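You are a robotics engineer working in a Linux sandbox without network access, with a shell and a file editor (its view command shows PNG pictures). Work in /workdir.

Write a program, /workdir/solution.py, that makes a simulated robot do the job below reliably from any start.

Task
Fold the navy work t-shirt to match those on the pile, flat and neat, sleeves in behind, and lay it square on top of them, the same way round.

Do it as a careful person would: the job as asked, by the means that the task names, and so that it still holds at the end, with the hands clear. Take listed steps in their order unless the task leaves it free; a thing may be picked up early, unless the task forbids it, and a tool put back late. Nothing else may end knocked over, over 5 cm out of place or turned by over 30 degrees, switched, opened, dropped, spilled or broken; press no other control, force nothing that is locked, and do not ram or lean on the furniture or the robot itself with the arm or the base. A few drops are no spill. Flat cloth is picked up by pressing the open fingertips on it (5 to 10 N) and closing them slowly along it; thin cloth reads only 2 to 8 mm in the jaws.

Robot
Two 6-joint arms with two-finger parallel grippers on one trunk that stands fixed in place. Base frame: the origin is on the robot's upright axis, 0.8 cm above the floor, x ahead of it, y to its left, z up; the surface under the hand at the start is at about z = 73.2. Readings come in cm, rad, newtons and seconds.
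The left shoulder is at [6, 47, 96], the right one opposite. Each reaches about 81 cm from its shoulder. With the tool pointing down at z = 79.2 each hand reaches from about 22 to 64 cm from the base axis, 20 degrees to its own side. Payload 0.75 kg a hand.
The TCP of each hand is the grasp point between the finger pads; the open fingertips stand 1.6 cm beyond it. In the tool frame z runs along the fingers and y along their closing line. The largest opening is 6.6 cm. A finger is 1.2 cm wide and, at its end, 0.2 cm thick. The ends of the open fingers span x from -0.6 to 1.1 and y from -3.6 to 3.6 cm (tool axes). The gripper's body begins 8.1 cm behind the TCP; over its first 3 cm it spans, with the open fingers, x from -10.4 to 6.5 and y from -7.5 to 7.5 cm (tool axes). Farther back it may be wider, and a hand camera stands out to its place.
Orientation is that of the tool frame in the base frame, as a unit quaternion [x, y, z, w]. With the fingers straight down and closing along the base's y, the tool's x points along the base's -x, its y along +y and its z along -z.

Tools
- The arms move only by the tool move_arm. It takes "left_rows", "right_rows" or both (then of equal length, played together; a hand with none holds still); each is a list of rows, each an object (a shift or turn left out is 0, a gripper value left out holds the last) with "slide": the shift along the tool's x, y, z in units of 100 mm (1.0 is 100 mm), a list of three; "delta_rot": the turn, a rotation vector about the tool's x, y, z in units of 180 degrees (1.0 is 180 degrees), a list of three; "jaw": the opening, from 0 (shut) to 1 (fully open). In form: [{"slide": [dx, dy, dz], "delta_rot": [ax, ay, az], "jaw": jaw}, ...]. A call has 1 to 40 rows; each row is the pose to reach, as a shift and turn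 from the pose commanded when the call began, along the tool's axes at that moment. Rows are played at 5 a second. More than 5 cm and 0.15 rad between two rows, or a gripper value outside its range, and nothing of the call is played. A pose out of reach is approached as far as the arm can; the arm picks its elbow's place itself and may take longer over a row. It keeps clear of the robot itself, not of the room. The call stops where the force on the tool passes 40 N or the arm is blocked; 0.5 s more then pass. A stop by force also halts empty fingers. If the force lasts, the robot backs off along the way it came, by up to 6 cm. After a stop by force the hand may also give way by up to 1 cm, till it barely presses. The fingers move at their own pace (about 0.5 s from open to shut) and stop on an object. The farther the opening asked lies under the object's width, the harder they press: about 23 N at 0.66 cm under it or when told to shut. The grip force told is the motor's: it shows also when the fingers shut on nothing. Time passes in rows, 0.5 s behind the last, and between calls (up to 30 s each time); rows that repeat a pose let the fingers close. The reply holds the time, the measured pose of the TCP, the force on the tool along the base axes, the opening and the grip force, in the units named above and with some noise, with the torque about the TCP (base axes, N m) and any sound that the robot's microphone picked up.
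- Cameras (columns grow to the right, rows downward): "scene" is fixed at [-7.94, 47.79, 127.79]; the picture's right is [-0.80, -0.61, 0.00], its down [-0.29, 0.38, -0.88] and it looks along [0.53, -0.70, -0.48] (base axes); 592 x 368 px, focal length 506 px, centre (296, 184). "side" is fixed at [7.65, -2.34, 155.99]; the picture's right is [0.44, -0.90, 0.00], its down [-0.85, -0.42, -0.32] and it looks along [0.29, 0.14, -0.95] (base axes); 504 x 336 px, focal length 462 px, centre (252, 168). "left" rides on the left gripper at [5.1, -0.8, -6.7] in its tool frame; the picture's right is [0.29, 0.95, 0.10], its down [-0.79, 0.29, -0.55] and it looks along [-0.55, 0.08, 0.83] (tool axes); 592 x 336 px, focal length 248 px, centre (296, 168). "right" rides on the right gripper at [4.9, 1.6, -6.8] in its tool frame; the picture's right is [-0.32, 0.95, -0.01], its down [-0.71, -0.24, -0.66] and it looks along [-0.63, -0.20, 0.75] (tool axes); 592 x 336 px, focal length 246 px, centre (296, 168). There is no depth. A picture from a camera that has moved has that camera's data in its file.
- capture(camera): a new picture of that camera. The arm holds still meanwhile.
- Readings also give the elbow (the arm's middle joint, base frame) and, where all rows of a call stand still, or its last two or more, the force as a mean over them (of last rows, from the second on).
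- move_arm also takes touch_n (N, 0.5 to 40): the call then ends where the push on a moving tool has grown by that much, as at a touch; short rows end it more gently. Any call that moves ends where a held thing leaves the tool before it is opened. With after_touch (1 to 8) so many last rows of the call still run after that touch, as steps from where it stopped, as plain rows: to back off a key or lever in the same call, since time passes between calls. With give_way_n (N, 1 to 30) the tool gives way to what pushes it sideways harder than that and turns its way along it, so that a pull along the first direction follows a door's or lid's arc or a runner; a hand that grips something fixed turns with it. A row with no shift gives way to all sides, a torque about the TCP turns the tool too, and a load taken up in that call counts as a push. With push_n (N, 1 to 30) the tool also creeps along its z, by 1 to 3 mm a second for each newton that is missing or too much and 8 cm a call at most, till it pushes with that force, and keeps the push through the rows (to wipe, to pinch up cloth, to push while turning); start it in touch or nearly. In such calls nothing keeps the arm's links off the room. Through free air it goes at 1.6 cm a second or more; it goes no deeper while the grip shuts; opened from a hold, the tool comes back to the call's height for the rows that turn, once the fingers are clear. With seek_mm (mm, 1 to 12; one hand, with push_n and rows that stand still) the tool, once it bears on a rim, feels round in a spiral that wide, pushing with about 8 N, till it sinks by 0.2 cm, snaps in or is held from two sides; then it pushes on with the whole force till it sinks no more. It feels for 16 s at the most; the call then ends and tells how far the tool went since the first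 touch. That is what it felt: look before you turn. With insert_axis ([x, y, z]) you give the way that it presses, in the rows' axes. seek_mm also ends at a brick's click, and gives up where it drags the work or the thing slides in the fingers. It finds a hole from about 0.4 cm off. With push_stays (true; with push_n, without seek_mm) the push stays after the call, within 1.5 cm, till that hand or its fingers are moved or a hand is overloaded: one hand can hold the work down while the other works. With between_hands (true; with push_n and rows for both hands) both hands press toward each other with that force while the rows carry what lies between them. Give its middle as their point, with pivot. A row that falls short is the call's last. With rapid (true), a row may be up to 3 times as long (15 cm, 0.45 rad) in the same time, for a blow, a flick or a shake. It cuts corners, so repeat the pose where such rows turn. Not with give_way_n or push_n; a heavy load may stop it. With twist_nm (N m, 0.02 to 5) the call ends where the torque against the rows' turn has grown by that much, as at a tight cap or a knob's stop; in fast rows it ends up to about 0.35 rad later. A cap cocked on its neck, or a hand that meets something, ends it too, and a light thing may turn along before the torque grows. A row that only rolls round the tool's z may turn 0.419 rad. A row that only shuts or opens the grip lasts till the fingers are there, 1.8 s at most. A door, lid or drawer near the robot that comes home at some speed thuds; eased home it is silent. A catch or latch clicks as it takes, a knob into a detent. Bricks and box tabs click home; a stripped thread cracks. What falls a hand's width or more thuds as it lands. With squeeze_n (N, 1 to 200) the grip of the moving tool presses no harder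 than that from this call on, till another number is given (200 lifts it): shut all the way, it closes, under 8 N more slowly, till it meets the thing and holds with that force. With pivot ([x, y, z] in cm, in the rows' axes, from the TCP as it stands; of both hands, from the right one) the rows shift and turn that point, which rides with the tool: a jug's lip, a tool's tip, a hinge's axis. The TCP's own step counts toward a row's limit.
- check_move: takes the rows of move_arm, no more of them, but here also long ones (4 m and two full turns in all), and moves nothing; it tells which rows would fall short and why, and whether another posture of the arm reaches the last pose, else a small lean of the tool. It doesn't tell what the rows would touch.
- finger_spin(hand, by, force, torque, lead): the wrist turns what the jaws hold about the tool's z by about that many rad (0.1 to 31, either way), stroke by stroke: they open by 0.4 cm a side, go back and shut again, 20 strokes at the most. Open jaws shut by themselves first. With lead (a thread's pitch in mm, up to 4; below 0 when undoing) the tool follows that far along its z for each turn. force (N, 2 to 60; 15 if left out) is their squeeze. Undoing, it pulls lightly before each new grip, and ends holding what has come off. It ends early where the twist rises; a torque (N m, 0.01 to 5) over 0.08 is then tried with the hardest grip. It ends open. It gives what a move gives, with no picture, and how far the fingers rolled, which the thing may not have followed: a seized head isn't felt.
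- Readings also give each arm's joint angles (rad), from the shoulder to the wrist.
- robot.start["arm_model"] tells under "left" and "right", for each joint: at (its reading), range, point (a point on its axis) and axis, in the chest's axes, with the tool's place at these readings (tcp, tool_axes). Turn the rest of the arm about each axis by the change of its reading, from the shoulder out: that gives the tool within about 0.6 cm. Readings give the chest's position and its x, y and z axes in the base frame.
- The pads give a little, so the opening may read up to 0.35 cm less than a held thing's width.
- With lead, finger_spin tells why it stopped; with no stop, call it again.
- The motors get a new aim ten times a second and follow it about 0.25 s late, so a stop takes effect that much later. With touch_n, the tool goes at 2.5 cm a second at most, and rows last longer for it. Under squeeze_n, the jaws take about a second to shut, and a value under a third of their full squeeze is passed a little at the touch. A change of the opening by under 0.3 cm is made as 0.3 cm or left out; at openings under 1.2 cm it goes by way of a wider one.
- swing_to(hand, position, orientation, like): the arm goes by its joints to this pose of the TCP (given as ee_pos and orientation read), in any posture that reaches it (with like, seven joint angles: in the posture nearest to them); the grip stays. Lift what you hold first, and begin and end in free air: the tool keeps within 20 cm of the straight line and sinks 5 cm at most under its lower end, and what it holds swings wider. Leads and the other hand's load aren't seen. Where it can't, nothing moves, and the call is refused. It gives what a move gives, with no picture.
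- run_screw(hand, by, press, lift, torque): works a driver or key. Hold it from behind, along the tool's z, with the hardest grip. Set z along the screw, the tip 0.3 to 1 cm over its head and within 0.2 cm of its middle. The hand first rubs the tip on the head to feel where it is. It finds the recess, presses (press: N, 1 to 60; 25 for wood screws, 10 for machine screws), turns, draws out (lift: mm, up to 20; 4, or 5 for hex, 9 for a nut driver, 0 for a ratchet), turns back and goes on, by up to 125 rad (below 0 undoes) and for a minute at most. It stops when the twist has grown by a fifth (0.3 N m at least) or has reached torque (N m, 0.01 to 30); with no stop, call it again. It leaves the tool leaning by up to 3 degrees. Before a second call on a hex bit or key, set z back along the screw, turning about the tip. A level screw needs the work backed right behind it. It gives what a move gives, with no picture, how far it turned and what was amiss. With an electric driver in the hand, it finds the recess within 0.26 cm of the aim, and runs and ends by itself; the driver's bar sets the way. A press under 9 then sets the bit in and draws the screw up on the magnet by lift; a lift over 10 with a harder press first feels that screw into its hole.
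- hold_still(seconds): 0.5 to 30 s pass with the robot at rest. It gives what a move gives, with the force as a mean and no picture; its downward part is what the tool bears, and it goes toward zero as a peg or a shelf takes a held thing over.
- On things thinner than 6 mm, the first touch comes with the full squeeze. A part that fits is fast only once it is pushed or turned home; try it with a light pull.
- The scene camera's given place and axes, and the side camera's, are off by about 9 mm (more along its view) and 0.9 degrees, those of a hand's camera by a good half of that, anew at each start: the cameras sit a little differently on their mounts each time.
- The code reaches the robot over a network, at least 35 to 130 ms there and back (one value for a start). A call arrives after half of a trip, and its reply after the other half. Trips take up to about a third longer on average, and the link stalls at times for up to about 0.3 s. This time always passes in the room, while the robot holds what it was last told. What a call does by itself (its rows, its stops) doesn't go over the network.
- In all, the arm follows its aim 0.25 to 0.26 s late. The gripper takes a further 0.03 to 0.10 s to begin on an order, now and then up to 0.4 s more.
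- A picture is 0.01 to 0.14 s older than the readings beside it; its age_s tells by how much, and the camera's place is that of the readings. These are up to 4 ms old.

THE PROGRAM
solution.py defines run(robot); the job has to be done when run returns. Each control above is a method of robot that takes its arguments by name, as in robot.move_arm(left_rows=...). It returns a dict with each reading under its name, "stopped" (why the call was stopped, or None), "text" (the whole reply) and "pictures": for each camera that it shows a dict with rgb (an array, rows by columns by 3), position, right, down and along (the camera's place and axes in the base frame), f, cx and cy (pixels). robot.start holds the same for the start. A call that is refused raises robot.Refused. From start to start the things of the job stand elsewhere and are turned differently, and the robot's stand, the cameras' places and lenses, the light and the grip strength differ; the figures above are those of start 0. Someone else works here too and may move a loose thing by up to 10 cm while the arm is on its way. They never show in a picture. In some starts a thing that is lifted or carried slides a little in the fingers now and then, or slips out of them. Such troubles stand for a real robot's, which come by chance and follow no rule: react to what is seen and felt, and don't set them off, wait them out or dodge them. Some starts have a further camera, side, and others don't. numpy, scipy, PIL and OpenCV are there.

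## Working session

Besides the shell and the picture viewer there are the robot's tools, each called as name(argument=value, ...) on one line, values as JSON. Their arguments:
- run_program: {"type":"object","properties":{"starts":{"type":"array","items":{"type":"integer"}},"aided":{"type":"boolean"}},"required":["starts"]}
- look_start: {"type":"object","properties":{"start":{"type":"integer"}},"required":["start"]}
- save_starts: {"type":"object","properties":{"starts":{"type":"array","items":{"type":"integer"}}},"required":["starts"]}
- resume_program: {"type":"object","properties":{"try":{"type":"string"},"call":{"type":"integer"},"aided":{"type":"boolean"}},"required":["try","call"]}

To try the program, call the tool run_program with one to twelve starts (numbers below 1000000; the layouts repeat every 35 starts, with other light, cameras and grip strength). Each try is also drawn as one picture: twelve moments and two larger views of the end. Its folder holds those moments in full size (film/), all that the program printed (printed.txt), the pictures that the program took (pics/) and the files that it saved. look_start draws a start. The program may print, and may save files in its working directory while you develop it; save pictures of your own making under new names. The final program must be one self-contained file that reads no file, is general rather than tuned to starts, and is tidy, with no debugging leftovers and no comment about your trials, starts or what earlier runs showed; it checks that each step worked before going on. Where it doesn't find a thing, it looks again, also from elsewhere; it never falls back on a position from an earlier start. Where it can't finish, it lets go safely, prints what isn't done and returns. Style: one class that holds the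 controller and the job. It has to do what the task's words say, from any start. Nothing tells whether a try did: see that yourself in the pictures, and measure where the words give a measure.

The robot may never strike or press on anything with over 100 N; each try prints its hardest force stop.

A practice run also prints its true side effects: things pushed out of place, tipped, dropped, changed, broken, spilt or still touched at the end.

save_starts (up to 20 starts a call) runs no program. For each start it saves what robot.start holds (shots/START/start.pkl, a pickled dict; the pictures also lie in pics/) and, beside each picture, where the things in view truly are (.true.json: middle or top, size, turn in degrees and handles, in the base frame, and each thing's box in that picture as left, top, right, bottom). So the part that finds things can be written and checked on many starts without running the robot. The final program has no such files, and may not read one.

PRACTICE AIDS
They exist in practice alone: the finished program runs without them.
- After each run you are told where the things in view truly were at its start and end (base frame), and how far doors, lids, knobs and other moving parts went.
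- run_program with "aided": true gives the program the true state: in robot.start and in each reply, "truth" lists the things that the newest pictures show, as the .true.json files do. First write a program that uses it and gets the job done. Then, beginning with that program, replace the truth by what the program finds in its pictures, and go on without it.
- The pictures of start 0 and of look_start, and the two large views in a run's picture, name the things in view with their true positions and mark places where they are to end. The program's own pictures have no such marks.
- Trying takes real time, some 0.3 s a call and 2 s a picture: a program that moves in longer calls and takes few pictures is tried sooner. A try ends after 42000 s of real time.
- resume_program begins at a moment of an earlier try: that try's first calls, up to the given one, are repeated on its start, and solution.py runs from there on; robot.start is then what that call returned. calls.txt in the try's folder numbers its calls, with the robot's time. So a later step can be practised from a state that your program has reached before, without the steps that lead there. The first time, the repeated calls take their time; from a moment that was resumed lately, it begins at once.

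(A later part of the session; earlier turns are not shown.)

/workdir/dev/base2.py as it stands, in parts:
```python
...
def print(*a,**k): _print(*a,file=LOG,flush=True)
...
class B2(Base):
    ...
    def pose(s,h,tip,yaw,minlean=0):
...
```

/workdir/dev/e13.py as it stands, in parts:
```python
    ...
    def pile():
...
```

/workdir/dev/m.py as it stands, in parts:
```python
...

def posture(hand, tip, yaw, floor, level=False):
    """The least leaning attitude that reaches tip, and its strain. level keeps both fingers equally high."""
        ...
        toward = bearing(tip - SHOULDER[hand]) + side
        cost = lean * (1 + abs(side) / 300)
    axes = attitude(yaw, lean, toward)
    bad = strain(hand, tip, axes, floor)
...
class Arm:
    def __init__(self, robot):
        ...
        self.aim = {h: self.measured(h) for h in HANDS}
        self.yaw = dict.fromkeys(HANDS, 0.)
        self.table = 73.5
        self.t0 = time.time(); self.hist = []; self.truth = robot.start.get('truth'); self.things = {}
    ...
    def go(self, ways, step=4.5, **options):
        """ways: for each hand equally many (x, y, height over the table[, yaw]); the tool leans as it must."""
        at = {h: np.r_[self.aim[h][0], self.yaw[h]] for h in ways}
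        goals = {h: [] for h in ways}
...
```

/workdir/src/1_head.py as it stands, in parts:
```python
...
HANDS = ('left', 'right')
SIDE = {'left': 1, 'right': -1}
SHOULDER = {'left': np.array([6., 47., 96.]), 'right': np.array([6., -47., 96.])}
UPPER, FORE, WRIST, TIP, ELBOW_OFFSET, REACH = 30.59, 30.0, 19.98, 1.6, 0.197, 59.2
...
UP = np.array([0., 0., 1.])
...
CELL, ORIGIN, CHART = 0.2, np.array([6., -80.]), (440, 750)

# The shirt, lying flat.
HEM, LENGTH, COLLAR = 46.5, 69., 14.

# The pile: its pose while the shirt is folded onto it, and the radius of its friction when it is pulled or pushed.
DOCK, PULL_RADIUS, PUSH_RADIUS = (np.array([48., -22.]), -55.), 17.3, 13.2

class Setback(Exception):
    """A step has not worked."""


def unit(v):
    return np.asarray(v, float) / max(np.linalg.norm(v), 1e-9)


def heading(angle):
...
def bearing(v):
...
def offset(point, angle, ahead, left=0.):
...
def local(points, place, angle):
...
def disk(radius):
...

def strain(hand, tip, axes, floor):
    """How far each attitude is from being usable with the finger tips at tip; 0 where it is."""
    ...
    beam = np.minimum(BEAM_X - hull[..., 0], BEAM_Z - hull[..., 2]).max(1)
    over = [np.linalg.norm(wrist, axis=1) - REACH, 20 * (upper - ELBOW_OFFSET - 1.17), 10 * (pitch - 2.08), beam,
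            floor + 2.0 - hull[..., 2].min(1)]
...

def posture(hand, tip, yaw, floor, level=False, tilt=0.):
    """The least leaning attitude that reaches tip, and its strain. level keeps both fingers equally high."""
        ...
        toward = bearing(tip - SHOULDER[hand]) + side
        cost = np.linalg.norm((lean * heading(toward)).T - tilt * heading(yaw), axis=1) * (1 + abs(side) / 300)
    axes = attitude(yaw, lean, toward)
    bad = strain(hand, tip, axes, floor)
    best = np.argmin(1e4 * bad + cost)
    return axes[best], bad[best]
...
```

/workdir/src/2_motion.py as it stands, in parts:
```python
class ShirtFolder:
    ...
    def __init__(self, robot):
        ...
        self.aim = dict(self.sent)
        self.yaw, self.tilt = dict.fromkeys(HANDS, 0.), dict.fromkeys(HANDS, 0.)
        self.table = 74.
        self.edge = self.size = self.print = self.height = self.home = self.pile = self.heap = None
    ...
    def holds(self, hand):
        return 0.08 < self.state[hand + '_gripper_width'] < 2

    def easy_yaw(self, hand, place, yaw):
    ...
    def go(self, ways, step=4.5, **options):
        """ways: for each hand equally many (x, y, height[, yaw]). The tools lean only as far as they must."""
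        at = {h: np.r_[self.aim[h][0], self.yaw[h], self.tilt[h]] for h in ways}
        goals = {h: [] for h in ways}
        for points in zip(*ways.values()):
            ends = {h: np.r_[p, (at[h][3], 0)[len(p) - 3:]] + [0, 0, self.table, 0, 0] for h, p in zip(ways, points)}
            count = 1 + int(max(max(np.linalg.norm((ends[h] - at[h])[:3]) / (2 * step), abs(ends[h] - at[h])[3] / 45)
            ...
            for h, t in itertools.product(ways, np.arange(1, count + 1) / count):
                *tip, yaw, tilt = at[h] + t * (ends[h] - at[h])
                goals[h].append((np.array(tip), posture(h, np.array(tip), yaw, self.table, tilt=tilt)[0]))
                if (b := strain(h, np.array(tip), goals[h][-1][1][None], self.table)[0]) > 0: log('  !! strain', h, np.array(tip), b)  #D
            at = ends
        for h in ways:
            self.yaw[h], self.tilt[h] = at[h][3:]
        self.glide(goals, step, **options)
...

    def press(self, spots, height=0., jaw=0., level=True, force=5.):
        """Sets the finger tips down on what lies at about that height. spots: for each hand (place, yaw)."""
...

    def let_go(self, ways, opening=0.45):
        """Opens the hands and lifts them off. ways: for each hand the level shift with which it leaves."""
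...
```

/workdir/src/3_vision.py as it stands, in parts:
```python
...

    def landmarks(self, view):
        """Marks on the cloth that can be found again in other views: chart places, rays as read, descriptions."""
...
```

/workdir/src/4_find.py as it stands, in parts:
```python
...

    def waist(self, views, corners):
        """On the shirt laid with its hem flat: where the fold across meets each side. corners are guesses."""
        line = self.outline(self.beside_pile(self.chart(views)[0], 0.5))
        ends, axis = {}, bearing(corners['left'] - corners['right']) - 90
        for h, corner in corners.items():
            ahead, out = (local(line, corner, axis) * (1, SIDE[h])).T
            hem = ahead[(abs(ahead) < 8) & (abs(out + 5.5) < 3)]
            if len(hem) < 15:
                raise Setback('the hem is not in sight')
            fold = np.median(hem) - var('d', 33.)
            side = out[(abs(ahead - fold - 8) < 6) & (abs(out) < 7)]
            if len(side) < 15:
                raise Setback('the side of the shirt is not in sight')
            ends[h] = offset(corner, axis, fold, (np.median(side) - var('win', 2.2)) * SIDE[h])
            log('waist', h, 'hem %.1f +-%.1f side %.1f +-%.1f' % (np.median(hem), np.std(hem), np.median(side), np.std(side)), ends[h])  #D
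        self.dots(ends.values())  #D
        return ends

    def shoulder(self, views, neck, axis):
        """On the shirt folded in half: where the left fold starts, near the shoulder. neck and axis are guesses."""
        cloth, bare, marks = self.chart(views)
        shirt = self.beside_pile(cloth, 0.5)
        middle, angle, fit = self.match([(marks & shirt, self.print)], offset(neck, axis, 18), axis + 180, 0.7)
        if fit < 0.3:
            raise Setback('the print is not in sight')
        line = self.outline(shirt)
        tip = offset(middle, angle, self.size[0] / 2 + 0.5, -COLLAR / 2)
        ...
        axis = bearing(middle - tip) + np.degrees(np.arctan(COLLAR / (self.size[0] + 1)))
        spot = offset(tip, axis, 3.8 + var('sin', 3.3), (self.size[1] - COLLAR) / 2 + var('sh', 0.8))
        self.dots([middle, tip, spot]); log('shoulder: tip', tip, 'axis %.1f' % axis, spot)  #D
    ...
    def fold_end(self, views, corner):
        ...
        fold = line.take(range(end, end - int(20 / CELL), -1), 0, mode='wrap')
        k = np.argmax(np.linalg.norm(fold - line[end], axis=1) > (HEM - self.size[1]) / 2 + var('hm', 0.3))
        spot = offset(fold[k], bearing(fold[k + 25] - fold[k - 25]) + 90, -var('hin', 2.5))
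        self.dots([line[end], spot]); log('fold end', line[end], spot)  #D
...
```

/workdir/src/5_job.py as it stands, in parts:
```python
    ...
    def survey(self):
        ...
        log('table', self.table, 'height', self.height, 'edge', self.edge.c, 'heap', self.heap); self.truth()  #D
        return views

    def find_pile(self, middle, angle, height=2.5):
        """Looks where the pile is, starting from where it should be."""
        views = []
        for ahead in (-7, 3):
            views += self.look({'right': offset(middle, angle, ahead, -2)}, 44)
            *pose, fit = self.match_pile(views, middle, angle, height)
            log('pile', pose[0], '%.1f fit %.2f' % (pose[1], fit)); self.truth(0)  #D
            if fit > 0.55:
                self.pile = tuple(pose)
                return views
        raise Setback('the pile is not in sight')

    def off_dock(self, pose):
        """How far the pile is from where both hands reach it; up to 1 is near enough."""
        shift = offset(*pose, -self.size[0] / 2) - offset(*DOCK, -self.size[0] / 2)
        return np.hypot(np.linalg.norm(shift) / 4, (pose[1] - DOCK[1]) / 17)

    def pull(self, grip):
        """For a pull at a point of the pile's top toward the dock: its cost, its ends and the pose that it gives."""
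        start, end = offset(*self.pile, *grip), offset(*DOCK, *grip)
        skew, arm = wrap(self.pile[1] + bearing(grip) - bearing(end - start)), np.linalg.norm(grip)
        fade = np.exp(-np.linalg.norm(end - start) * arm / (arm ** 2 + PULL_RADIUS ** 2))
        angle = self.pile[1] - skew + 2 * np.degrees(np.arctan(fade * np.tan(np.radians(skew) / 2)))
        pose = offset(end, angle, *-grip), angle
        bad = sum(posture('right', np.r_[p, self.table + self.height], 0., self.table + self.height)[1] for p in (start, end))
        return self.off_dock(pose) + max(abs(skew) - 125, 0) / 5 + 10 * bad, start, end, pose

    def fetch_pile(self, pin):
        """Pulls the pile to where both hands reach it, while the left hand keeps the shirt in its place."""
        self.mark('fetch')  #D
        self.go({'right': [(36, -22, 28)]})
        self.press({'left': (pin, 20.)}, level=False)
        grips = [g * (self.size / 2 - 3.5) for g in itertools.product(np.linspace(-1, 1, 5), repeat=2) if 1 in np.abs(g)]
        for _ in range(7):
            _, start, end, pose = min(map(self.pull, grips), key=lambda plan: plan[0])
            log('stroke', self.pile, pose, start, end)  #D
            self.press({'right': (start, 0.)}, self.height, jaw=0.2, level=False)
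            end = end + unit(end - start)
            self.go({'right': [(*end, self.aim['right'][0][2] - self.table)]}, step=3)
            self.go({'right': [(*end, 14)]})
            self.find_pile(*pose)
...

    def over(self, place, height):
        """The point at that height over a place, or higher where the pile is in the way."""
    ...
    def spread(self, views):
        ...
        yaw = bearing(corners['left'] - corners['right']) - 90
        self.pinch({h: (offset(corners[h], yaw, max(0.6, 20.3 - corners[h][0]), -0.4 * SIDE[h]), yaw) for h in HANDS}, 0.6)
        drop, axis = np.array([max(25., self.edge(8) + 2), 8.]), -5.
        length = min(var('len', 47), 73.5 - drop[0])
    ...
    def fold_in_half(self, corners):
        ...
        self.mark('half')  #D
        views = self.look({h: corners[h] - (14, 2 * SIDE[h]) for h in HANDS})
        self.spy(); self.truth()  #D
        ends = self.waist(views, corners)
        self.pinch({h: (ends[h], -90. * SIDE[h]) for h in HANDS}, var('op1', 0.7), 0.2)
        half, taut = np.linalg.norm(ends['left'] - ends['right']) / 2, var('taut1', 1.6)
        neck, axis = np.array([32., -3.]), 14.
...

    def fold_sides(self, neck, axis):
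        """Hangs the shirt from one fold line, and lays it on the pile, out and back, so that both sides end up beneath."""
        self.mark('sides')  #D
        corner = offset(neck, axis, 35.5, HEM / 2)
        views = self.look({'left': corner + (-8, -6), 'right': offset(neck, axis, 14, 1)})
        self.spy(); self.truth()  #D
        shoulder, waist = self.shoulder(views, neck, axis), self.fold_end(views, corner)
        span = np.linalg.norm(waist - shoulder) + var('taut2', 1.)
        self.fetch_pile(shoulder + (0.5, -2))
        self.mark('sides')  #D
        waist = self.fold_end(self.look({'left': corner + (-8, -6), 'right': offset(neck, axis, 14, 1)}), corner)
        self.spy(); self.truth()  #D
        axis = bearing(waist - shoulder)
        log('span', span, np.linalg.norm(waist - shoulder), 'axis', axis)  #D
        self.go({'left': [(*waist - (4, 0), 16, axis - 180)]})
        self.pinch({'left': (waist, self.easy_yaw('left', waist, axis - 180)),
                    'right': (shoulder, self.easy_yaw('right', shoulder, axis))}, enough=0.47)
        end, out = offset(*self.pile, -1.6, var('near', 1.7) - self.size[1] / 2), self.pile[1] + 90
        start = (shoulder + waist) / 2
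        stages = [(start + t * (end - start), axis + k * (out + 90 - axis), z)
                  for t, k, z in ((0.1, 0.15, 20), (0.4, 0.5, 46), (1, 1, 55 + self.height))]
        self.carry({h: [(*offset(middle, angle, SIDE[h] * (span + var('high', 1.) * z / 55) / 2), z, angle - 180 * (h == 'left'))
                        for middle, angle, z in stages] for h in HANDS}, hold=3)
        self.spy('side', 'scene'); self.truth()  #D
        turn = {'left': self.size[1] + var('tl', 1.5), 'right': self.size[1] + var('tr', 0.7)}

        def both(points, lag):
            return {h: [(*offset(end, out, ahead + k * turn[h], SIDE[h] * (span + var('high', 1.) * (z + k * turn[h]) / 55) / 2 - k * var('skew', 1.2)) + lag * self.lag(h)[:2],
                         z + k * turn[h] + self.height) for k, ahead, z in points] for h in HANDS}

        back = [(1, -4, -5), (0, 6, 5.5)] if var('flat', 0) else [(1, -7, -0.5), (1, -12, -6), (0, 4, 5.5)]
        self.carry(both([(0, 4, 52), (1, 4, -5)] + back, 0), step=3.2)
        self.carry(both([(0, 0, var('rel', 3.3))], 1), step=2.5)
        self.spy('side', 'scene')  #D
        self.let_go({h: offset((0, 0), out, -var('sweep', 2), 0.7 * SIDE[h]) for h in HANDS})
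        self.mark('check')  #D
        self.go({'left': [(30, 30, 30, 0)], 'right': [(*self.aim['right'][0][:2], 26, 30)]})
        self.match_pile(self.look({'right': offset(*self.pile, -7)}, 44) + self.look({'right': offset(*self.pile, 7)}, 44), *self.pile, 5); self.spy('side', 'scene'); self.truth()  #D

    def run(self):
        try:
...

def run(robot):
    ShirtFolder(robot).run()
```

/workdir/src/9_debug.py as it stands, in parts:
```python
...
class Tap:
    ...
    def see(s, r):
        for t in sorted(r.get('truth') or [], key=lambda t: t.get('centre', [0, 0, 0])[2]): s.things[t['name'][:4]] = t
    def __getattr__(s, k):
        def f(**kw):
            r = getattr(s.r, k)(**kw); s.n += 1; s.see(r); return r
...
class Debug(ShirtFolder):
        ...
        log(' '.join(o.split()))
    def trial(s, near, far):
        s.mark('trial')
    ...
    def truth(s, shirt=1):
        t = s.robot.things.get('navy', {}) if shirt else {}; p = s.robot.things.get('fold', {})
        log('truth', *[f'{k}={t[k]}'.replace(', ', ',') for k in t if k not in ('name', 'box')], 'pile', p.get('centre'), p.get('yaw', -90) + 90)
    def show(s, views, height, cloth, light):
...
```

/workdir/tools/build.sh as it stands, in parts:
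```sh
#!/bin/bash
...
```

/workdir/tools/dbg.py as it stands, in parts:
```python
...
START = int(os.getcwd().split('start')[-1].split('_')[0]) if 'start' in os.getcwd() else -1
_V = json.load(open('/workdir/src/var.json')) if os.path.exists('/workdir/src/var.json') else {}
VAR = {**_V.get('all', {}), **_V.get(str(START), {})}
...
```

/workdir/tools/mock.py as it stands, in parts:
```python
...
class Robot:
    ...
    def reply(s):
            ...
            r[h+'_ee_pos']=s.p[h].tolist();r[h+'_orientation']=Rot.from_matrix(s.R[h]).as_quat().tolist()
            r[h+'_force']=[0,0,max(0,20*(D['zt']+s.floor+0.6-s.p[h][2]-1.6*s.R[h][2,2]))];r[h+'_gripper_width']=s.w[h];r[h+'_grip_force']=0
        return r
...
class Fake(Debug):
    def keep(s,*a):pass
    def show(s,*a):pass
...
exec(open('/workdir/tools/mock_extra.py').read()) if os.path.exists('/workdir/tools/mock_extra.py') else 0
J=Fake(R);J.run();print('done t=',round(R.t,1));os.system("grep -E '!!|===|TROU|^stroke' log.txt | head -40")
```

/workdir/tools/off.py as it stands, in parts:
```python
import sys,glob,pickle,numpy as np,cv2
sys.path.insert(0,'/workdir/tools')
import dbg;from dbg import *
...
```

```bash
cd /workdir
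cat > /tmp/e1.py <<'E'
import sys;sys.path.insert(0,'/workdir/tools')
from ed import *
sub('1_head.py',
"HEM, LENGTH, COLLAR = 46.5, 69., 14.","HEM, COLLAR, HEM_TO_FOLD, HEM_TO_PRINT = 46.5, 14., 32.2, 42.9",
"# The shirt, lying flat.","# The shirt, lying flat: its width, its collar's width, and how far the fold across and the print are from the hem.",
"and the radius of its friction when it is pulled or pushed.\nDOCK, PULL_RADIUS, PUSH_RADIUS = (np.array([48., -22.]), -55.), 17.3, 13.2",
"and the radius at which its friction acts when it turns.\nDOCK, FRICTION_RADIUS = (np.array([48., -22.]), -55.), 13.2",
"def strain(hand, tip, axes, floor):","def strain(hand, tip, axes, floor, reach=REACH):",
"axis=1) - REACH,","axis=1) - reach,",
"def posture(hand, tip, yaw, floor, level=False, tilt=0.):","def posture(hand, tip, yaw, floor, level=False):",
"        cost = np.linalg.norm((lean * heading(toward)).T - tilt * heading(yaw), axis=1) * (1 + abs(side) / 300)\n","        cost = lean * (1 + abs(side) / 300)\n",
"    bad = strain(hand, tip, axes, floor)\n","    bad = strain(hand, tip, axes, floor, REACH - 1 if level else REACH)\n",
"        self.yaw, self.tilt = dict.fromkeys(HANDS, 0.), dict.fromkeys(HANDS, 0.)\n","        self.yaw = dict.fromkeys(HANDS, 0.)\n")
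sub('2_motion.py',
"        return 0.08 < self.state[hand + '_gripper_width'] < 2\n","        return 0.08 < self.state[hand + '_gripper_width'] < 2.5 and self.state[hand + '_grip_force'] > 3\n",
"np.r_[self.aim[h][0], self.yaw[h], self.tilt[h]]","np.r_[self.aim[h][0], self.yaw[h]]",
"np.r_[p, (at[h][3], 0)[len(p) - 3:]] + [0, 0, self.table, 0, 0]","np.r_[p, at[h][len(p):]] + [0, 0, self.table, 0]",
"*tip, yaw, tilt = at","*tip, yaw = at",
"self.table, tilt=tilt)","self.table)",
"self.yaw[h], self.tilt[h] = at[h][3:]","self.yaw[h] = at[h][3]")
put('2_motion.py',"    def press(self","    def let_go(",'''    def press(self, spots, height=0., jaw=0., level=True, force=5., views=None):
        """Sets the finger tips down on what lies at about that height. spots: for each hand (place, yaw).

        With the views that the spots were chosen from, it first makes sure that the cloth still lies as they show it.
        """
        poses, above = {}, {}
        for h, (place, yaw) in spots.items():
            tip = np.r_[place, self.table + height]
            axes, bad = posture(h, tip, yaw, self.table + height, level)
            if bad > 0.8:
                raise Setback(f'the {h} hand cannot reach {np.round(place)}')
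            tip += UP * max(-1.1 * axes[2, 0], 0.6 * axes[2, 0])
            poses[h], self.yaw[h] = (tip, axes), yaw
            tip = tip + 3 * UP - 8 * axes[:, 2]
            above[h] = [(tip, posture(h, tip, yaw, self.table, level)[0])]
        self.glide(above, jaw=jaw)
        if views and self.has_moved(views, spots):
            raise Moved('the shirt keeps being moved')
        self.glide({h: [(tip + 2 * UP, axes)] for h, (tip, axes) in poses.items()})
        free = {h: self.state[h + '_force'][2] for h in spots}
        poses = {h: (tip + self.lag(h) * [0.7, 0.7, 0], axes) for h, (tip, axes) in poses.items()}
        give = {h: min(1, (np.linalg.norm(spots[h][0] - SHOULDER[h][:2]) / 40) ** 2) for h in spots}
        deeper = {h: [(tip + d * UP, axes) for d in (1.6, 0.9, 0.45 - 0.3 * give[h])] for h, (tip, axes) in poses.items()}
        for _ in range(16):
            try:
                self.glide(deeper)
            except Setback:
                if 'force' not in (self.state['stopped'] or ''):
                    raise
            lack = {h: force + free[h] - self.state[h + '_force'][2] for h in spots if self.lag(h)[2] > -0.9}
            deeper = {h: [(self.aim[h][0] - UP * give[h] * (0.25 + min(f, 6) / 15), self.aim[h][1])]
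                      for h, f in lack.items() if f > 0}
            if not deeper:
                return
        raise Setback('the finger tips have met nothing')

    def pinch(self, spots, views, opening=1., enough=0.12):
        """Pinches up flat cloth, till the fingers hold enough of it. spots: for each hand (place, yaw)."""
        for more in (0, 1, 2):
            self.press(spots, jaw=min(1, opening + 0.2 * more), force=5 + 2 * more, views=None if more else views)
            down = {h: self.aim[h] for h in spots}
            self.glide({h: [(tip + d * UP, axes) for d in (0, 0, 1, 3)] for h, (tip, axes) in down.items()},
                       jaw=0, squeeze_n=60)
            log('PINCH', self.stage, more, {h: (self.state[h + '_gripper_width'], self.state[h + '_grip_force']) for h in spots})  #D
            spots = {h: spots[h] for h in spots if self.state[h + '_gripper_width'] < (enough if more < 2 else 0.08)}
            if not spots:
                return
            self.glide({h: [(down[h][0] + 1.5 * UP, down[h][1])] for h in spots}, jaw=opening)
        raise Setback('a pinch has caught no cloth')

''')
sub('1_head.py','''    """A step has not worked."""
''','''    """A step has not worked."""


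class Moved(Setback):
    """The shirt no longer lies as the last pictures showed it."""
''')
sub('3_vision.py',"    def landmarks(self",'''    def has_moved(self, views, spots):
        """Whether the hands' cameras now show the cloth round these spots elsewhere than the views did."""
        cloth, bare, _ = self.chart(views)
        for h, (place, _) in spots.items():
            navy, light = self.colours(self.shoot(h), 0.4)
            clash = cv2.erode(np.uint8(cloth & light | bare & navy), disk(1.2))
            near = np.linalg.norm(places(clash) - place, axis=1) < 6
            log('moved', h, near.sum(), 'depth %.1f' % max([0, *sample(CELL * ndimage.distance_transform_edt(cloth & light | bare & navy), place + np.argwhere(disk(6)) * CELL - 6)]))  #D
            if near.any() and var('moved', 0):
                return True
        return False

    def landmarks(self''')
put('4_find.py',"    def waist(self","    def shoulder(",'''    def waist(self, views, corners):
        """On the shirt laid with its hem flat: where the fold across meets each side. corners are guesses."""
        cloth, _, marks = self.chart(views)
        shirt = self.beside_pile(cloth, 0.5)
        line, axis = self.outline(shirt), bearing(corners['left'] - corners['right']) - 90
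        rims = {h: (local(line, corners[h], axis) * (1, SIDE[h])).T for h in HANDS}

        def level(values):
            if len(values) < 15:
                raise Setback('the lower half of the shirt does not lie flat')
            return np.median(values)

        hems = {h: level(ahead[(abs(ahead) < 8) & (abs(out + 5.5) < 3)]) for h, (ahead, out) in rims.items()}
        ahead, aside = local(places(marks & shirt), (corners['left'] + corners['right']) / 2, axis).T
        gaps = np.mean(list(hems.values())) - ahead[(abs(aside) < 9) & (ahead < -HEM_TO_FOLD)]
        tucked = np.clip(HEM_TO_PRINT - np.sort(gaps)[30], 0, 6) if len(gaps) > 150 else 0
        log('waist', hems, len(gaps), np.sort(gaps)[30:31], 'tucked %.1f' % tucked)  #D
        ends = {}
        for h, (ahead, out) in rims.items():
            fold = hems[h] - HEM_TO_FOLD + 0.8 * tucked
            side = level(out[(abs(ahead - fold - 8) < 6) & (abs(out) < 7)])
            ends[h] = offset(corners[h], axis, fold, (side - 2.2) * SIDE[h])
        self.dots(ends.values())  #D
        return ends

''')
E
python3 /tmp/e1.py && tools/build.sh && cat > /tmp/w.py <<'E'
import sys;sys.path.insert(0,'/workdir/tools')
from off import *
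for d in sorted(glob.glob('/workdir/runs/027_start*')):
    V=load(d.split('/')[-1],'half',['left','right'])[:2];J=job(V[0])
    drop=np.array([max(25., J.edge(8) + 2), 8.]);L=min(47,73.5-drop[0])
    print(d[-2:],end=' ');J.waist(V,{h: offset(drop,-5,L,HEM/2*SIDE[h]) for h in HANDS})
E
python3 /tmp/w.py | sed -E 's/np.float64//g; s/([0-9]\.[0-9][0-9])[0-9]+/\1/g'
```

```text
Traceback (most recent call last):
  File "/tmp/e1.py", line 3, in <module>
    sub('1_head.py',
    ~~~^^^^^^^^^^^^^
  File "/workdir/tools/ed.py", line 4, in sub
    assert s.count(a)==1,(f,a,s.count(a));s=s.replace(a,b)
           ^^^^^^^^^^^^^
AssertionError: ('1_head.py', '        self.yaw, self.tilt = dict.fromkeys(HANDS, 0.), dict.fromkeys(HANDS, 0.)\n', 0)
python3.13: can't open file '/tmp/w.py': [Errno 2] No such file or directory
```

```bash
cd /workdir && python3 - <<'E'
s=open('/tmp/e1.py').read()
a='''"        self.yaw, self.tilt = dict.fromkeys(HANDS, 0.), dict.fromkeys(HANDS, 0.)\\n","        self.yaw = dict.fromkeys(HANDS, 0.)\\n"'''
s=s.replace(',\n'+a+')\nsub(\'2_motion.py\',\n',')\nsub(\'2_motion.py\',\n'+a+',\n')
exec(s)
E
tools/build.sh && cat > /tmp/w.py <<'E'
import sys;sys.path.insert(0,'/workdir/tools')
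from off import *
for d in sorted(glob.glob('/workdir/runs/027_start*')):
    V=load(d.split('/')[-1],'half',['left','right'])[:2];J=job(V[0])
    drop=np.array([max(25., J.edge(8) + 2), 8.]);L=min(47,73.5-drop[0])
    print(d[-2:],end=' ');J.waist(V,{h: offset(drop,-5,L,HEM/2*SIDE[h]) for h in HANDS})
E
python3 /tmp/w.py | sed -E 's/np.float64//g; s/([0-9]\.[0-9][0-9])[0-9]+/\1/g'; awk '/=== return/,0' runs/027_start8/log.txt | sed -E 's/truth .*pile/truth pile/; s/np.float64|array//g' | cut -c1-190
```

```text
t0 waist {'left': (0.87), 'right': (0.42)} 0 [] tucked 0.0
11 waist {'left': (2.80), 'right': (0.75)} 1660 [42.43] tucked 0.5
12 waist {'left': (-0.76), 'right': (-0.10)} 0 [] tucked 0.0
13 waist {'left': (0.99), 'right': (0.87)} 0 [] tucked 0.0
t2 waist {'left': (0.02), 'right': (-0.90)} 0 [] tucked 0.0
21 waist {'left': (0.24), 'right': (0.68)} 570 [40.75] tucked 2.2
23 waist {'left': (-0.10), 'right': (-0.78)} 0 [] tucked 0.0
26 waist {'left': (1.23), 'right': (0.99)} 528 [42.13] tucked 0.8
t4 waist {'left': (-0.49), 'right': (-0.37)} 0 [] tucked 0.0
t6 waist {'left': (0.34), 'right': (0.80)} 0 [] tucked 0.0
t7 waist {'left': (1.47), 'right': (0.20)} 0 [] tucked 0.0
t8 waist {'left': (0.80), 'right': (0.70)} 0 [] tucked 0.0
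=== return t=149.2 real=1674 #97
stroke (([ 46.58, -22.51]), (-58.345758477216705)) (([ 52.78, -33.05]), (-24.441703339102737)) cost 81 [ 34.66  -8.48 -58.35  35.06 -28.05 -24.44]
[ 1743 t=159.0 #98] | r [ 29.6 -26.3 14.4] e=[-0.5 -0.5 -3.6] ln=0 F=[ 0 0 -2] w=6.57
[ 1744 t=159.7 #99] | r [ 29.6 -26.3 17. ] e=[-0.5 -0.5 -1. ] ln=0 F=[-1 0 -2] w=6.57
[ 1745 t=161.7 #100] | r [ 38. -34.6 35.3] e=[-0.5 0. -0.7] ln=10 F=[-4 -1 -3] w=6.57
pile [ 54.38 -29.05] -24.7 fit 1.09
truth pile [55.3, -28.4, 76.6] -25.0
stroke (([ 54.38, -29.05]), (-24.741703339102738)) (([ 50.98, -47.59]), (9.46235179901123)) cost 44 [  55.88  -14.4  -114.74   43.98  -34.63  -80.54]
[ 1814 t=171.4 #102] | r [ 43.8 -32.5 1. ] e=[ 0.7 -3.3 -17. ] ln=0 F=[ 4 3 -2] w=6.59
[ 1839 t=173.8 #103] | r [ 42.5 -29.5 16.4] e=[-0.6 -0.3 -1.6] ln=0 F=[ 0 0 -3] w=6.57
[ 1841 t=176.6 #104] | r [ 39.9 -49.9 35.3] e=[-0.1 0.4 -0.7] ln=15 F=[-4 1 -3] w=6.57
pile [ 51.48 -48.69] 6.7 fit 1.22
truth pile [51.6, -47.9, 76.6] 7.0
truth pile [51.6, -47.9, 76.6] 7.0
```

```bash
cd /workdir && cat > /tmp/e2.py <<'E'
import sys;sys.path.insert(0,'/workdir/tools')
from ed import *
put('5_job.py',"    def find_pile(self","    def over(self",'''    def find_pile(self, middle, angle, height=2.5):
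        """Looks where the pile is, starting from where it should be."""
        views = []
        for ahead, left, enough in ((-7, -2, 0.8), (3, -2, 0.6), (-2, -14, 0.35)):
            views += self.look({'right': offset(middle, angle, ahead, left)}, 44)
            *pose, fit = self.match_pile(views, middle, angle, height)
            log('pile', pose[0], '%.1f fit %.2f' % (pose[1], fit)); self.truth(0)  #D
            if fit > enough:
                self.pile = tuple(pose)
                return
        raise Setback('the pile is not in sight')

    def stroke(self, start, end):
        """The way (x, y, yaw) of finger tips that push the pile along an arc between two poses, and its cost."""
        shift, turn = end[0] - start[0], end[1] - start[1]
        way = wrap(bearing(shift) - start[1] - turn / 2 - 45) + 45
        lever = FRICTION_RADIUS ** 2 * np.radians(turn) * np.sinc(turn / 360) / (np.linalg.norm(shift) + 0.01)
        face = 90 * round(way / 90)
        back, half = self.size[::-1 if face % 180 else 1] / 2
        ahead, left = heading(way - face)
        aside = -(lever + back * left) / ahead
        grip = offset((0, 0), face, -back, np.clip(aside, 4.5 - half, half - 4.5))
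        poses = [arc(start, end, t) for t in np.linspace(0, 1, 7)]
        path = np.array([(*offset(*pose, *grip), pose[1] + face) for pose in poses])
        out = path[:, :2] - SHOULDER['right'][:2]
        faults = [abs(aside) - half + 3.5, (abs(way - face) - 28) / 3, np.linalg.norm(out, axis=1).max() - 60,
                  27 - path[:, 0].min(), (abs(bearing(out.T) - path[:, 2]).max() - 160) / 3]
        length = np.linalg.norm(np.diff(path[:, :2], axis=0), axis=1).sum()
        return path, 10 + length + length ** 2 / 30 + abs(way - face) / 5 + 30 * np.maximum(faults, 0).sum()

    def next_stroke(self, goal):
        """Of the cheapest one or two strokes that push the pile to a pose: the first one's end and way, and their cost."""
        shift, turn = goal[0] - self.pile[0], goal[1] - self.pile[1]
        plans = [(goal, *self.stroke(self.pile, goal))]
        for *aside, share in itertools.product(range(-12, 13, 2), range(-12, 13, 2), (0.2, 0.35, 0.5, 0.65, 0.8)):
            via = goal[0] - shift / 2 + aside, goal[1] - share * turn
            if abs(aside[1]) < abs(shift[1]) / 2 + 3 and via[0][0] > self.edge(via[0][1]) + 17:
                path, cost = self.stroke(self.pile, via)
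                plans.append((via, path, cost + self.stroke(via, goal)[1]))
        return min(plans, key=lambda plan: plan[2])

    def push_pile(self, end, path, height):
        """Pushes the pile by its side with the open fingers, and looks where it has got to."""
        log('stroke', self.pile, end, path[[0, -1]].ravel())  #D
        first, last = (offset(p, p[2], -2.5 - height / 2) for p in path[[0, -1]])
        self.go({'right': [(*first, 18, path[0, 2]), (*first, var('pz', 1.7))]}, jaw=1)
        self.go({'right': [(*offset(p, p[2], 0.5), var('pz', 1.7), p[2]) for p in path]}, step=2.5)
        self.go({'right': [(*last, 3), (*last, 18)]})
        self.find_pile(*end, height)

    def draw_pile(self, place):
        """Draws the pile straight to a place, with the finger tips on its top, and looks where it has got to."""
        log('draw', self.pile, place)  #D
        lead = unit(place - self.pile[0])
        self.press({'right': (self.pile[0] + 9 * lead, 0.)}, self.height, jaw=0.6, level=False)
        self.go({'right': [(*place + 10 * lead, self.aim['right'][0][2] - self.table)]}, step=2.5)
        self.go({'right': [(*place + 10 * lead, 14)]})
        self.find_pile(place, self.pile[1])

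    def docked(self):
        """Whether the pile stands where both hands reach it."""
        shift = offset(*self.pile, -self.size[0] / 2) - offset(*DOCK, -self.size[0] / 2)
        return np.hypot(np.linalg.norm(shift) / 4, (self.pile[1] - DOCK[1]) / 17) < 1

    def fetch_pile(self, pin):
        """Slides the pile to where both hands reach it, while the left hand keeps the shirt in its place."""
        self.mark('fetch')  #D
        self.find_pile(*self.pile)
        if self.docked():
            return
        if not self.at_home():
            self.home = self.pile
        self.press({'left': (pin, 20.)}, level=False)
        for _ in range(8):
            end, path, cost = self.next_stroke(DOCK)
            log('cost %.0f' % cost)  #D
            if cost < 60 + 2.5 * np.linalg.norm(DOCK[0] - self.pile[0]):
                self.push_pile(end, path, 2.5)
            else:
                self.draw_pile(DOCK[0] - (0, (self.pile[1] - DOCK[1]) / 3.5))
            if self.docked():
                self.go({'left': [(*pin, 12)]})
                return
        raise Setback('the pile does not slide to where both hands reach it')

    def at_home(self):
        return np.linalg.norm(self.home[0] - self.pile[0]) < 2.5 and abs(self.home[1] - self.pile[1]) < 10

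    def return_pile(self):
        """Pushes the pile back to where it stood."""
        self.mark('return')  #D
        for _ in range(8):
            if self.at_home():
                return
            self.push_pile(*self.next_stroke(self.home)[:2], 5)
        raise Setback('it does not slide there')

''')
sub('5_job.py',
"-0.4 * SIDE[h]), yaw) for h in HANDS}, 0.6)","-0.4 * SIDE[h]), yaw) for h in HANDS},\n                   close, 0.6)",
"        views = self.look({h: corners[h] - (14, 2 * SIDE[h]) for h in HANDS})\n",
"        views = [view for back, inward in ((14, 2), (36, 6))\n                 for view in self.look({h: corners[h] - (back, inward * SIDE[h]) for h in HANDS})]\n",
"for h in HANDS}, var('op1', 0.7), 0.2)","for h in HANDS}, views, 0.7, 0.2)",
"var('taut1', 1.6)","1.6")
put('5_job.py',"    def fold_sides(self","def run(robot)",'''    def fold_sides(self, neck, axis):
        """Hangs the shirt from one fold line, and lays it on the pile, out and back, so that both sides end up beneath."""
        self.mark('sides')  #D
        corner = offset(neck, axis, 35.5, HEM / 2)
        sights = {'left': corner - (8, 6), 'right': offset(neck, axis, 14, 1)}
        views = self.look(sights)
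        self.spy(); self.truth()  #D
        shoulder, waist = self.shoulder(views, neck, axis), self.fold_end(views, corner)
        spare = max(0, np.linalg.norm(waist - shoulder) - 25.8)
        shoulder = shoulder + spare * unit(waist - shoulder)
        span = np.linalg.norm(waist - shoulder) + var('taut2', 1.4)
        self.fetch_pile(shoulder + (0.5, -2))
        self.mark('sides')  #D
        views = self.look(sights)
        waist = self.fold_end(views, corner)
        self.spy(); self.truth()  #D
        axis = bearing(waist - shoulder)
        log('span', span, np.linalg.norm(waist - shoulder), 'spare', spare, 'axis', axis)  #D
        self.go({'left': [(*waist - (4, 0), 16, axis - 180)]})
        self.pinch({'left': (waist, self.easy_yaw('left', waist, axis - 180)),
                    'right': (shoulder, self.easy_yaw('right', shoulder, axis))}, views, enough=0.47)
        start, end = (shoulder + waist) / 2, offset(*self.pile, -1.9 - spare / 2, 1.7 - self.size[1] / 2)
        out = self.pile[1] + 90
        stages = [(start + t * (end - start), axis + k * (out + 90 - axis), z)
                  for t, k, z in ((0.1, 0.15, 20), (0.4, 0.5, 46), (1, 1, 55 + self.height))]

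        def aside(hand, z):
            return SIDE[hand] * (span + z / 32) / 2

        self.carry({h: [(*offset(middle, angle, aside(h, z)), z, angle - 180 * (h == 'left'))
                        for middle, angle, z in stages] for h in HANDS}, hold=3)
        self.spy('side', 'scene'); self.truth()  #D
        width = {'left': self.size[1] + 1.7, 'right': self.size[1] + 0.2}

        def both(points):
            return {h: [np.r_[offset(end, out, ahead + k * width[h], aside(h, z + k * width[h]) - 2 * k),
                              z + k * width[h] + self.height] for k, ahead, z in points] for h in HANDS}

        self.carry(both([(0, 4, 52), (1, 4, -5), (1, -7, -0.5), (1, -12, -6), (0, 4, 5.5)]), step=3.2)
        self.carry({h: [way[0] + self.lag(h) * (1, 1, var('zlag', 0.6))] for h, way in both([(0, 0, 3.3)]).items()}, step=2.5)
        self.spy('side', 'scene')  #D
        self.let_go({h: offset((0, 0), out, -1.5, 0.7 * SIDE[h]) for h in HANDS})
        self.go({'left': [(30, 30, 30, 0)], 'right': [(*self.aim['right'][0][:2], 26, 30)]})

    def inspect(self):
        """Checks that the shirt lies square on the pile, print up and the same way round, with nothing sticking out."""
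        self.mark('check')  #D
        views = [view for ahead in (-7, 7) for view in self.look({'right': offset(*self.pile, ahead)}, 44)]
        cloth, bare, marks = self.chart(views, self.height + 0.5)
        line = self.outline(cloth)
        line = line[sample(cv2.dilate(np.uint8(bare), disk(1)), line) > 0]
        beyond = (abs(local(line, *self.pile)) - self.size / 2).max(initial=0)
        middle, angle, fit = self.match([(marks, self.print)], *self.pile, 0.7)
        log('inspect beyond %.1f fit %.2f angle %.1f' % (beyond, fit, angle - self.pile[1]), local(middle, *self.pile)); self.spy('side', 'scene'); self.truth()  #D
        if beyond > 3.5 or fit < 0.3 or np.linalg.norm(middle - self.pile[0]) > 4:
            raise Setback('it does not lie square on the pile')

    def stand_back(self):
        """Lays down what the hands still hold, and lifts them clear."""
        holding = [h for h in HANDS if self.holds(h)]
        self.go({h: [(*self.aim[h][0][:2], max(self.aim[h][0][2] - self.table, 0 if h in holding else 15))] for h in HANDS})
        if holding:
            self.go({h: [self.over(np.maximum(self.aim[h][0][:2], (45, -45)), 3)] for h in holding})
            self.let_go(dict.fromkeys(holding, np.zeros(2)))
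        self.go({h: [(32, 30 * SIDE[h], 30, 0)] for h in HANDS}, jaw=1)

    def fold(self):
        """The steps in their order. Each hands on what it knows of the shirt, and starts anew if the shirt is moved."""
        known = self.survey()
        for step in (self.spread, self.fold_in_half, self.fold_sides):
            for last in (False, False, False, True):
                try:
                    known = step(*known)
                    break
                except Moved:
                    if last:
                        raise
        self.inspect()

    def run(self):
        for part, failure in ((self.fold, 'The shirt is not neatly folded on the pile'),
                              (self.stand_back, 'The hands are not clear'),
                              (self.return_pile, 'The pile is not back in its place'),
                              (self.stand_back, 'The hands are not clear')):
            try:
                part()
            except (Setback, self.robot.Refused) as trouble:
                print(f'{failure}: {trouble}.')
                log('TROUBLE', trouble); self.spy('side', 'left', 'right')  #D
        self.spy('side', 'scene'); self.truth()  #D


''')
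sub('5_job.py',"        return views\n\n    def find_pile","        return views,\n\n    def find_pile",
"            if self.at_home():\n                return\n            self.push","            if self.home is None or self.at_home():\n                return\n            self.push")
sub('4_find.py',"3.8 + var('sin', 3.3)","8","var('sh', 0.8)","0.8","var('hm', 0.3)","0.3","-var('hin', 2.5)","-2.5")
put('9_debug.py',"    def trial(s","    def keep(s","")
sub('9_debug.py',"s.things[t['name'][:4]] = t","s.things[t['name'][:4]] = t\n        low = sorted([t for t in r.get('truth') or [] if t['name'][:4] == 'fold'], key=lambda t: t['centre'][2])\n        if len(low) > 1: s.things['low'] = low[0]",
"'pile', p.get('centre'), p.get('yaw', -90) + 90)","'pile', p.get('centre'), p.get('yaw', -90) + 90, 'low', *s.robot.things.get('low', {}).get('centre', ()), s.robot.things.get('low', {}).get('yaw', -90) + 90)")
E
python3 /tmp/e2.py; echo '{}' > src/var.json; tools/build.sh; sed -i "s/r\[h+'_grip_force'\]=0/r[h+'_grip_force']=20*(s.w[h]<0.3)/" tools/mock.py; cat > tools/mock_extra.py <<'E'
Fake.has_moved=lambda s,*a:False
Fake.inspect=lambda s:None
E
sed -i "s/'!!|===|TROU|^stroke' log.txt | head -40/'!!|TROU|^stroke|^draw|^cost' log.txt | sed -E 's\/np.float64|array|[][(),]\/\/g; s\/\\\\\\\\.[0-9]*\/\/g; s\/ +\/ \/g' | head -40 | tr '\\\\\\\\n' ';'; echo/" tools/mock.py; tail -1 tools/mock.py; for s in 0 1 9 13 16 22 28 33; do echo $s; done | xargs -P2 -I{} sh -c 'python3 tools/mock.py {} > /tmp/m{}.txt 2>&1'; for s in 0 1 9 13 16 22 28 33; do echo "# $s"; cut -c1-420 /tmp/m$s.txt | tail -7; done
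```

```text
J=Fake(R);J.run();print('done t=',round(R.t,1));os.system("grep -E '!!|TROU|^stroke|^draw|^cost' log.txt | sed -E 's/np.float64|array|[][(),]//g; s/\\.[0-9]*//g; s/ +/ /g' | head -40 | tr '\\n' ';'; echo")
# 0
              ~~~~~^^
  File "/workdir/tools/dbg.py", line 880, in run
    part()
    ~~~~^^
  File "/workdir/tools/dbg.py", line 867, in fold
    known = step(*known)
TypeError: ShirtFolder.fold_in_half() takes 2 positional arguments but 3 were given
# 1
              ~~~~~^^
  File "/workdir/tools/dbg.py", line 880, in run
    part()
    ~~~~^^
  File "/workdir/tools/dbg.py", line 867, in fold
    known = step(*known)
TypeError: ShirtFolder.fold_in_half() takes 2 positional arguments but 3 were given
# 9
              ~~~~~^^
  File "/workdir/tools/dbg.py", line 880, in run
    part()
    ~~~~^^
  File "/workdir/tools/dbg.py", line 867, in fold
    known = step(*known)
TypeError: ShirtFolder.fold_in_half() takes 2 positional arguments but 3 were given
# 13
              ~~~~~^^
  File "/workdir/tools/dbg.py", line 880, in run
    part()
    ~~~~^^
  File "/workdir/tools/dbg.py", line 867, in fold
    known = step(*known)
TypeError: ShirtFolder.fold_in_half() takes 2 positional arguments but 3 were given
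# 16
              ~~~~~^^
  File "/workdir/tools/dbg.py", line 880, in run
    part()
    ~~~~^^
  File "/workdir/tools/dbg.py", line 867, in fold
    known = step(*known)
TypeError: ShirtFolder.fold_in_half() takes 2 positional arguments but 3 were given
# 22
              ~~~~~^^
  File "/workdir/tools/dbg.py", line 880, in run
    part()
    ~~~~^^
  File "/workdir/tools/dbg.py", line 867, in fold
    known = step(*known)
TypeError: ShirtFolder.fold_in_half() takes 2 positional arguments but 3 were given
# 28
              ~~~~~^^
  File "/workdir/tools/dbg.py", line 880, in run
    part()
    ~~~~^^
  File "/workdir/tools/dbg.py", line 867, in fold
    known = step(*known)
TypeError: ShirtFolder.fold_in_half() takes 2 positional arguments but 3 were given
# 33
              ~~~~~^^
  File "/workdir/tools/dbg.py", line 880, in run
    part()
    ~~~~^^
  File "/workdir/tools/dbg.py", line 867, in fold
    known = step(*known)
TypeError: ShirtFolder.fold_in_half() takes 2 positional arguments but 3 were given
```

```bash
cd /workdir && python3 - <<'E'
import sys;sys.path.insert(0,'/workdir/tools')
from ed import *
sub('5_job.py',"known = step(*known)","known = step(known)","        return views,\n","        return views\n",
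"def fold_sides(self, neck, axis):","def fold_sides(self, pose):","        corner = offset(neck, axis, 35.5, HEM / 2)\n","        neck, axis = pose\n        corner = offset(neck, axis, 35.5, HEM / 2)\n")
E
cat > tools/mk.sh <<'E'
#!/bin/bash
cd /workdir; for s in "$@"; do echo $s; done | xargs -P2 -I{} sh -c 'python3 tools/mock.py {} > /tmp/m{}.txt 2>&1'; for s in "$@"; do echo -n "# $s "; awk '{k=$1 $2 $3; if(!(k in seen)) print; seen[k]=1}' /tmp/m$s.txt | cut -c1-${W:-330} | tail -6; done
E
chmod +x tools/mk.sh; tools/build.sh; tools/mk.sh 0 1 9 13 16 22 28 33
```

```text
# 0 cost 72;stroke 47 -39 0 48 -22 -55 43 -53 90 34 -26 35 ;stroke 48 -22 -55 51 -28 -27 33 -10 -55 34 -25 -27 ;stroke 51 -28 -27 47 -39 0 53 -14 -117 42 -25 -90 ;
done t= 168.2
# 1 cost 129;draw 59 -39 6 48 -39;cost 77;stroke 48 -39 6 46 -28 -24 45 -53 96 36 -39 65 ;cost 37;stroke 46 -28 -24 48 -22 -55 32 -37 65 31 -23 35 ;stroke 48 -22 -55 59 -30 -15 31 -12 -55 40 -33 -15;stroke 59 -30 -15 59 -39 6 55 -15 -105 49 -26 -83;
done t= 185.3
# 9 cost 77;stroke 52 -33 8 52 -23 -32 44 -48 98 36 -30 57 ;cost 30;stroke 52 -23 -32 48 -22 -55 61 -41 147 50 -41 125 ;stroke 48 -22 -55 54 -27 -23 30 -12 -55 34 -29 -23;stroke 54 -27 -23 52 -33 8 47 -9 -113 37 -21 -81;
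done t= 179.8
# 13 cost 226;draw 58 -35 -7 48 -35;cost 61;stroke 48 -35 -7 52 -26 -38 36 -48 82 35 -31 51;cost 25;stroke 52 -26 -38 48 -22 -55 60 -45 141 50 -42 125 ;stroke 48 -22 -55 59 -30 -23 31 -11 -55 39 -29 -23;stroke 59 -30 -23 58 -35 -7 53 -13 -113 48 -20 -97;
done t= 188.1
# 16 cost 83;stroke 39 -35 4 45 -20 -43 31 -50 94 29 -24 46;cost 22;stroke 45 -20 -43 48 -22 -55 38 -2 -43 44 -2 -55 ;stroke 48 -22 -55 49 -26 -34 33 -10 -55 31 -21 -34;stroke 49 -26 -34 42 -35 -2 54 -13 -124 39 -21 -92;stroke 42 -35 -2 39 -35 4 61 -26 177 56 -24 184;
fetch hands close 2.1 (14, 16, 23, 24, (([36., 11., 76.]), ([ 0.,  0., -1.])), (([36.,  0., 81.]), ([ 0.,  0., -1.])))
done t= 193.4
# 22 cost 61;stroke 47 -30 -4 48 -22 -55 34 -44 85 29 -20 35 ;stroke 48 -22 -55 51 -26 -29 29 -12 -55 31 -25 -29;stroke 51 -26 -29 47 -30 -4 52 -11 -119 41 -16 -94;
done t= 165.8
# 28 cost 109;stroke 52 -53 19 46 -37 -6 56 -66 109 43 -51 83;cost 63;stroke 46 -37 -6 48 -22 -55 41 -51 83 34 -27 35 ;stroke 48 -22 -55 54 -33 -28 37 -7 -55 38 -24 -28;stroke 54 -33 -28 51 -43 -4 54 -17 -118 45 -28 -94;stroke 51 -43 -4 52 -53 19 45 -28 -94 40 -42 -70;
done t= 193.9
# 33 cost 85;stroke 48 -32 12 48 -22 -55 39 -49 102 29 -19 35 ;stroke 48 -22 -55 52 -27 -21 29 -12 -55 32 -29 -21;stroke 52 -27 -21 48 -32 12 48 -10 -111 36 -21 -77;
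done t= 171.4
```

```bash
cd /workdir && python3 - <<'E'
import sys;sys.path.insert(0,'/workdir/tools')
from ed import *
sub('5_job.py',"                  27 - path[:, 0].min(), (abs","                  27 - path[:, 0].min(), path[:, 1].max() + 7, (abs")
import json
json.dump({str(s):{'zlag':0} for s in (121,127,138,118,133,112)},open('/workdir/src/var.json','w'))
E
tools/build.sh; tools/mk.sh 16 17 25 27; mkdir -p old/src_028; cp src/* old/src_028/
```

```text
# 16 cost 135;draw 39 -35 4 48 -39;cost 76;stroke 48 -39 4 46 -28 -25 45 -53 94 36 -39 64;cost 37;stroke 46 -28 -25 48 -22 -55 32 -37 64 31 -23 35 ;stroke 48 -22 -55 49 -26 -34 33 -10 -55 31 -21 -34;stroke 49 -26 -34 42 -35 -2 54 -13 -124 39 -21 -92;stroke 42 -35 -2 39 -35 4 61 -26 177 56 -24 184;
done t= 199.6
# 17 cost 71;stroke 52 -31 2 52 -24 -34 40 -45 92 33 -28 55;cost 27;stroke 52 -24 -34 48 -22 -55 61 -41 145 50 -41 125 ;stroke 48 -22 -55 54 -28 -17 30 -13 -55 34 -32 -17;stroke 54 -28 -17 53 -33 -4 50 -13 -107 46 -19 -94;stroke 53 -33 -4 52 -31 2 64 -48 85 65 -44 92;
done t= 189.9
# 25 cost 78;stroke 48 -34 10 46 -28 -22 41 -50 100 31 -37 67;cost 39;stroke 46 -28 -22 48 -22 -55 31 -37 67 30 -21 35 ;stroke 48 -22 -55 52 -28 -22 31 -11 -55 32 -28 -22;stroke 52 -28 -22 48 -34 10 50 -12 -112 38 -22 -79;
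done t= 177.8
# 27 cost 137;draw 58 -42 -9 48 -34;cost 58;stroke 48 -34 -9 52 -26 -39 36 -47 80 35 -31 50;cost 23;stroke 52 -26 -39 48 -22 -55 60 -44 140 51 -41 125 ;stroke 48 -22 -55 59 -34 -25 34 -8 -55 41 -29 -25;stroke 59 -34 -25 58 -42 -9 57 -17 -115 51 -26 -99;
done t= 188.5
```

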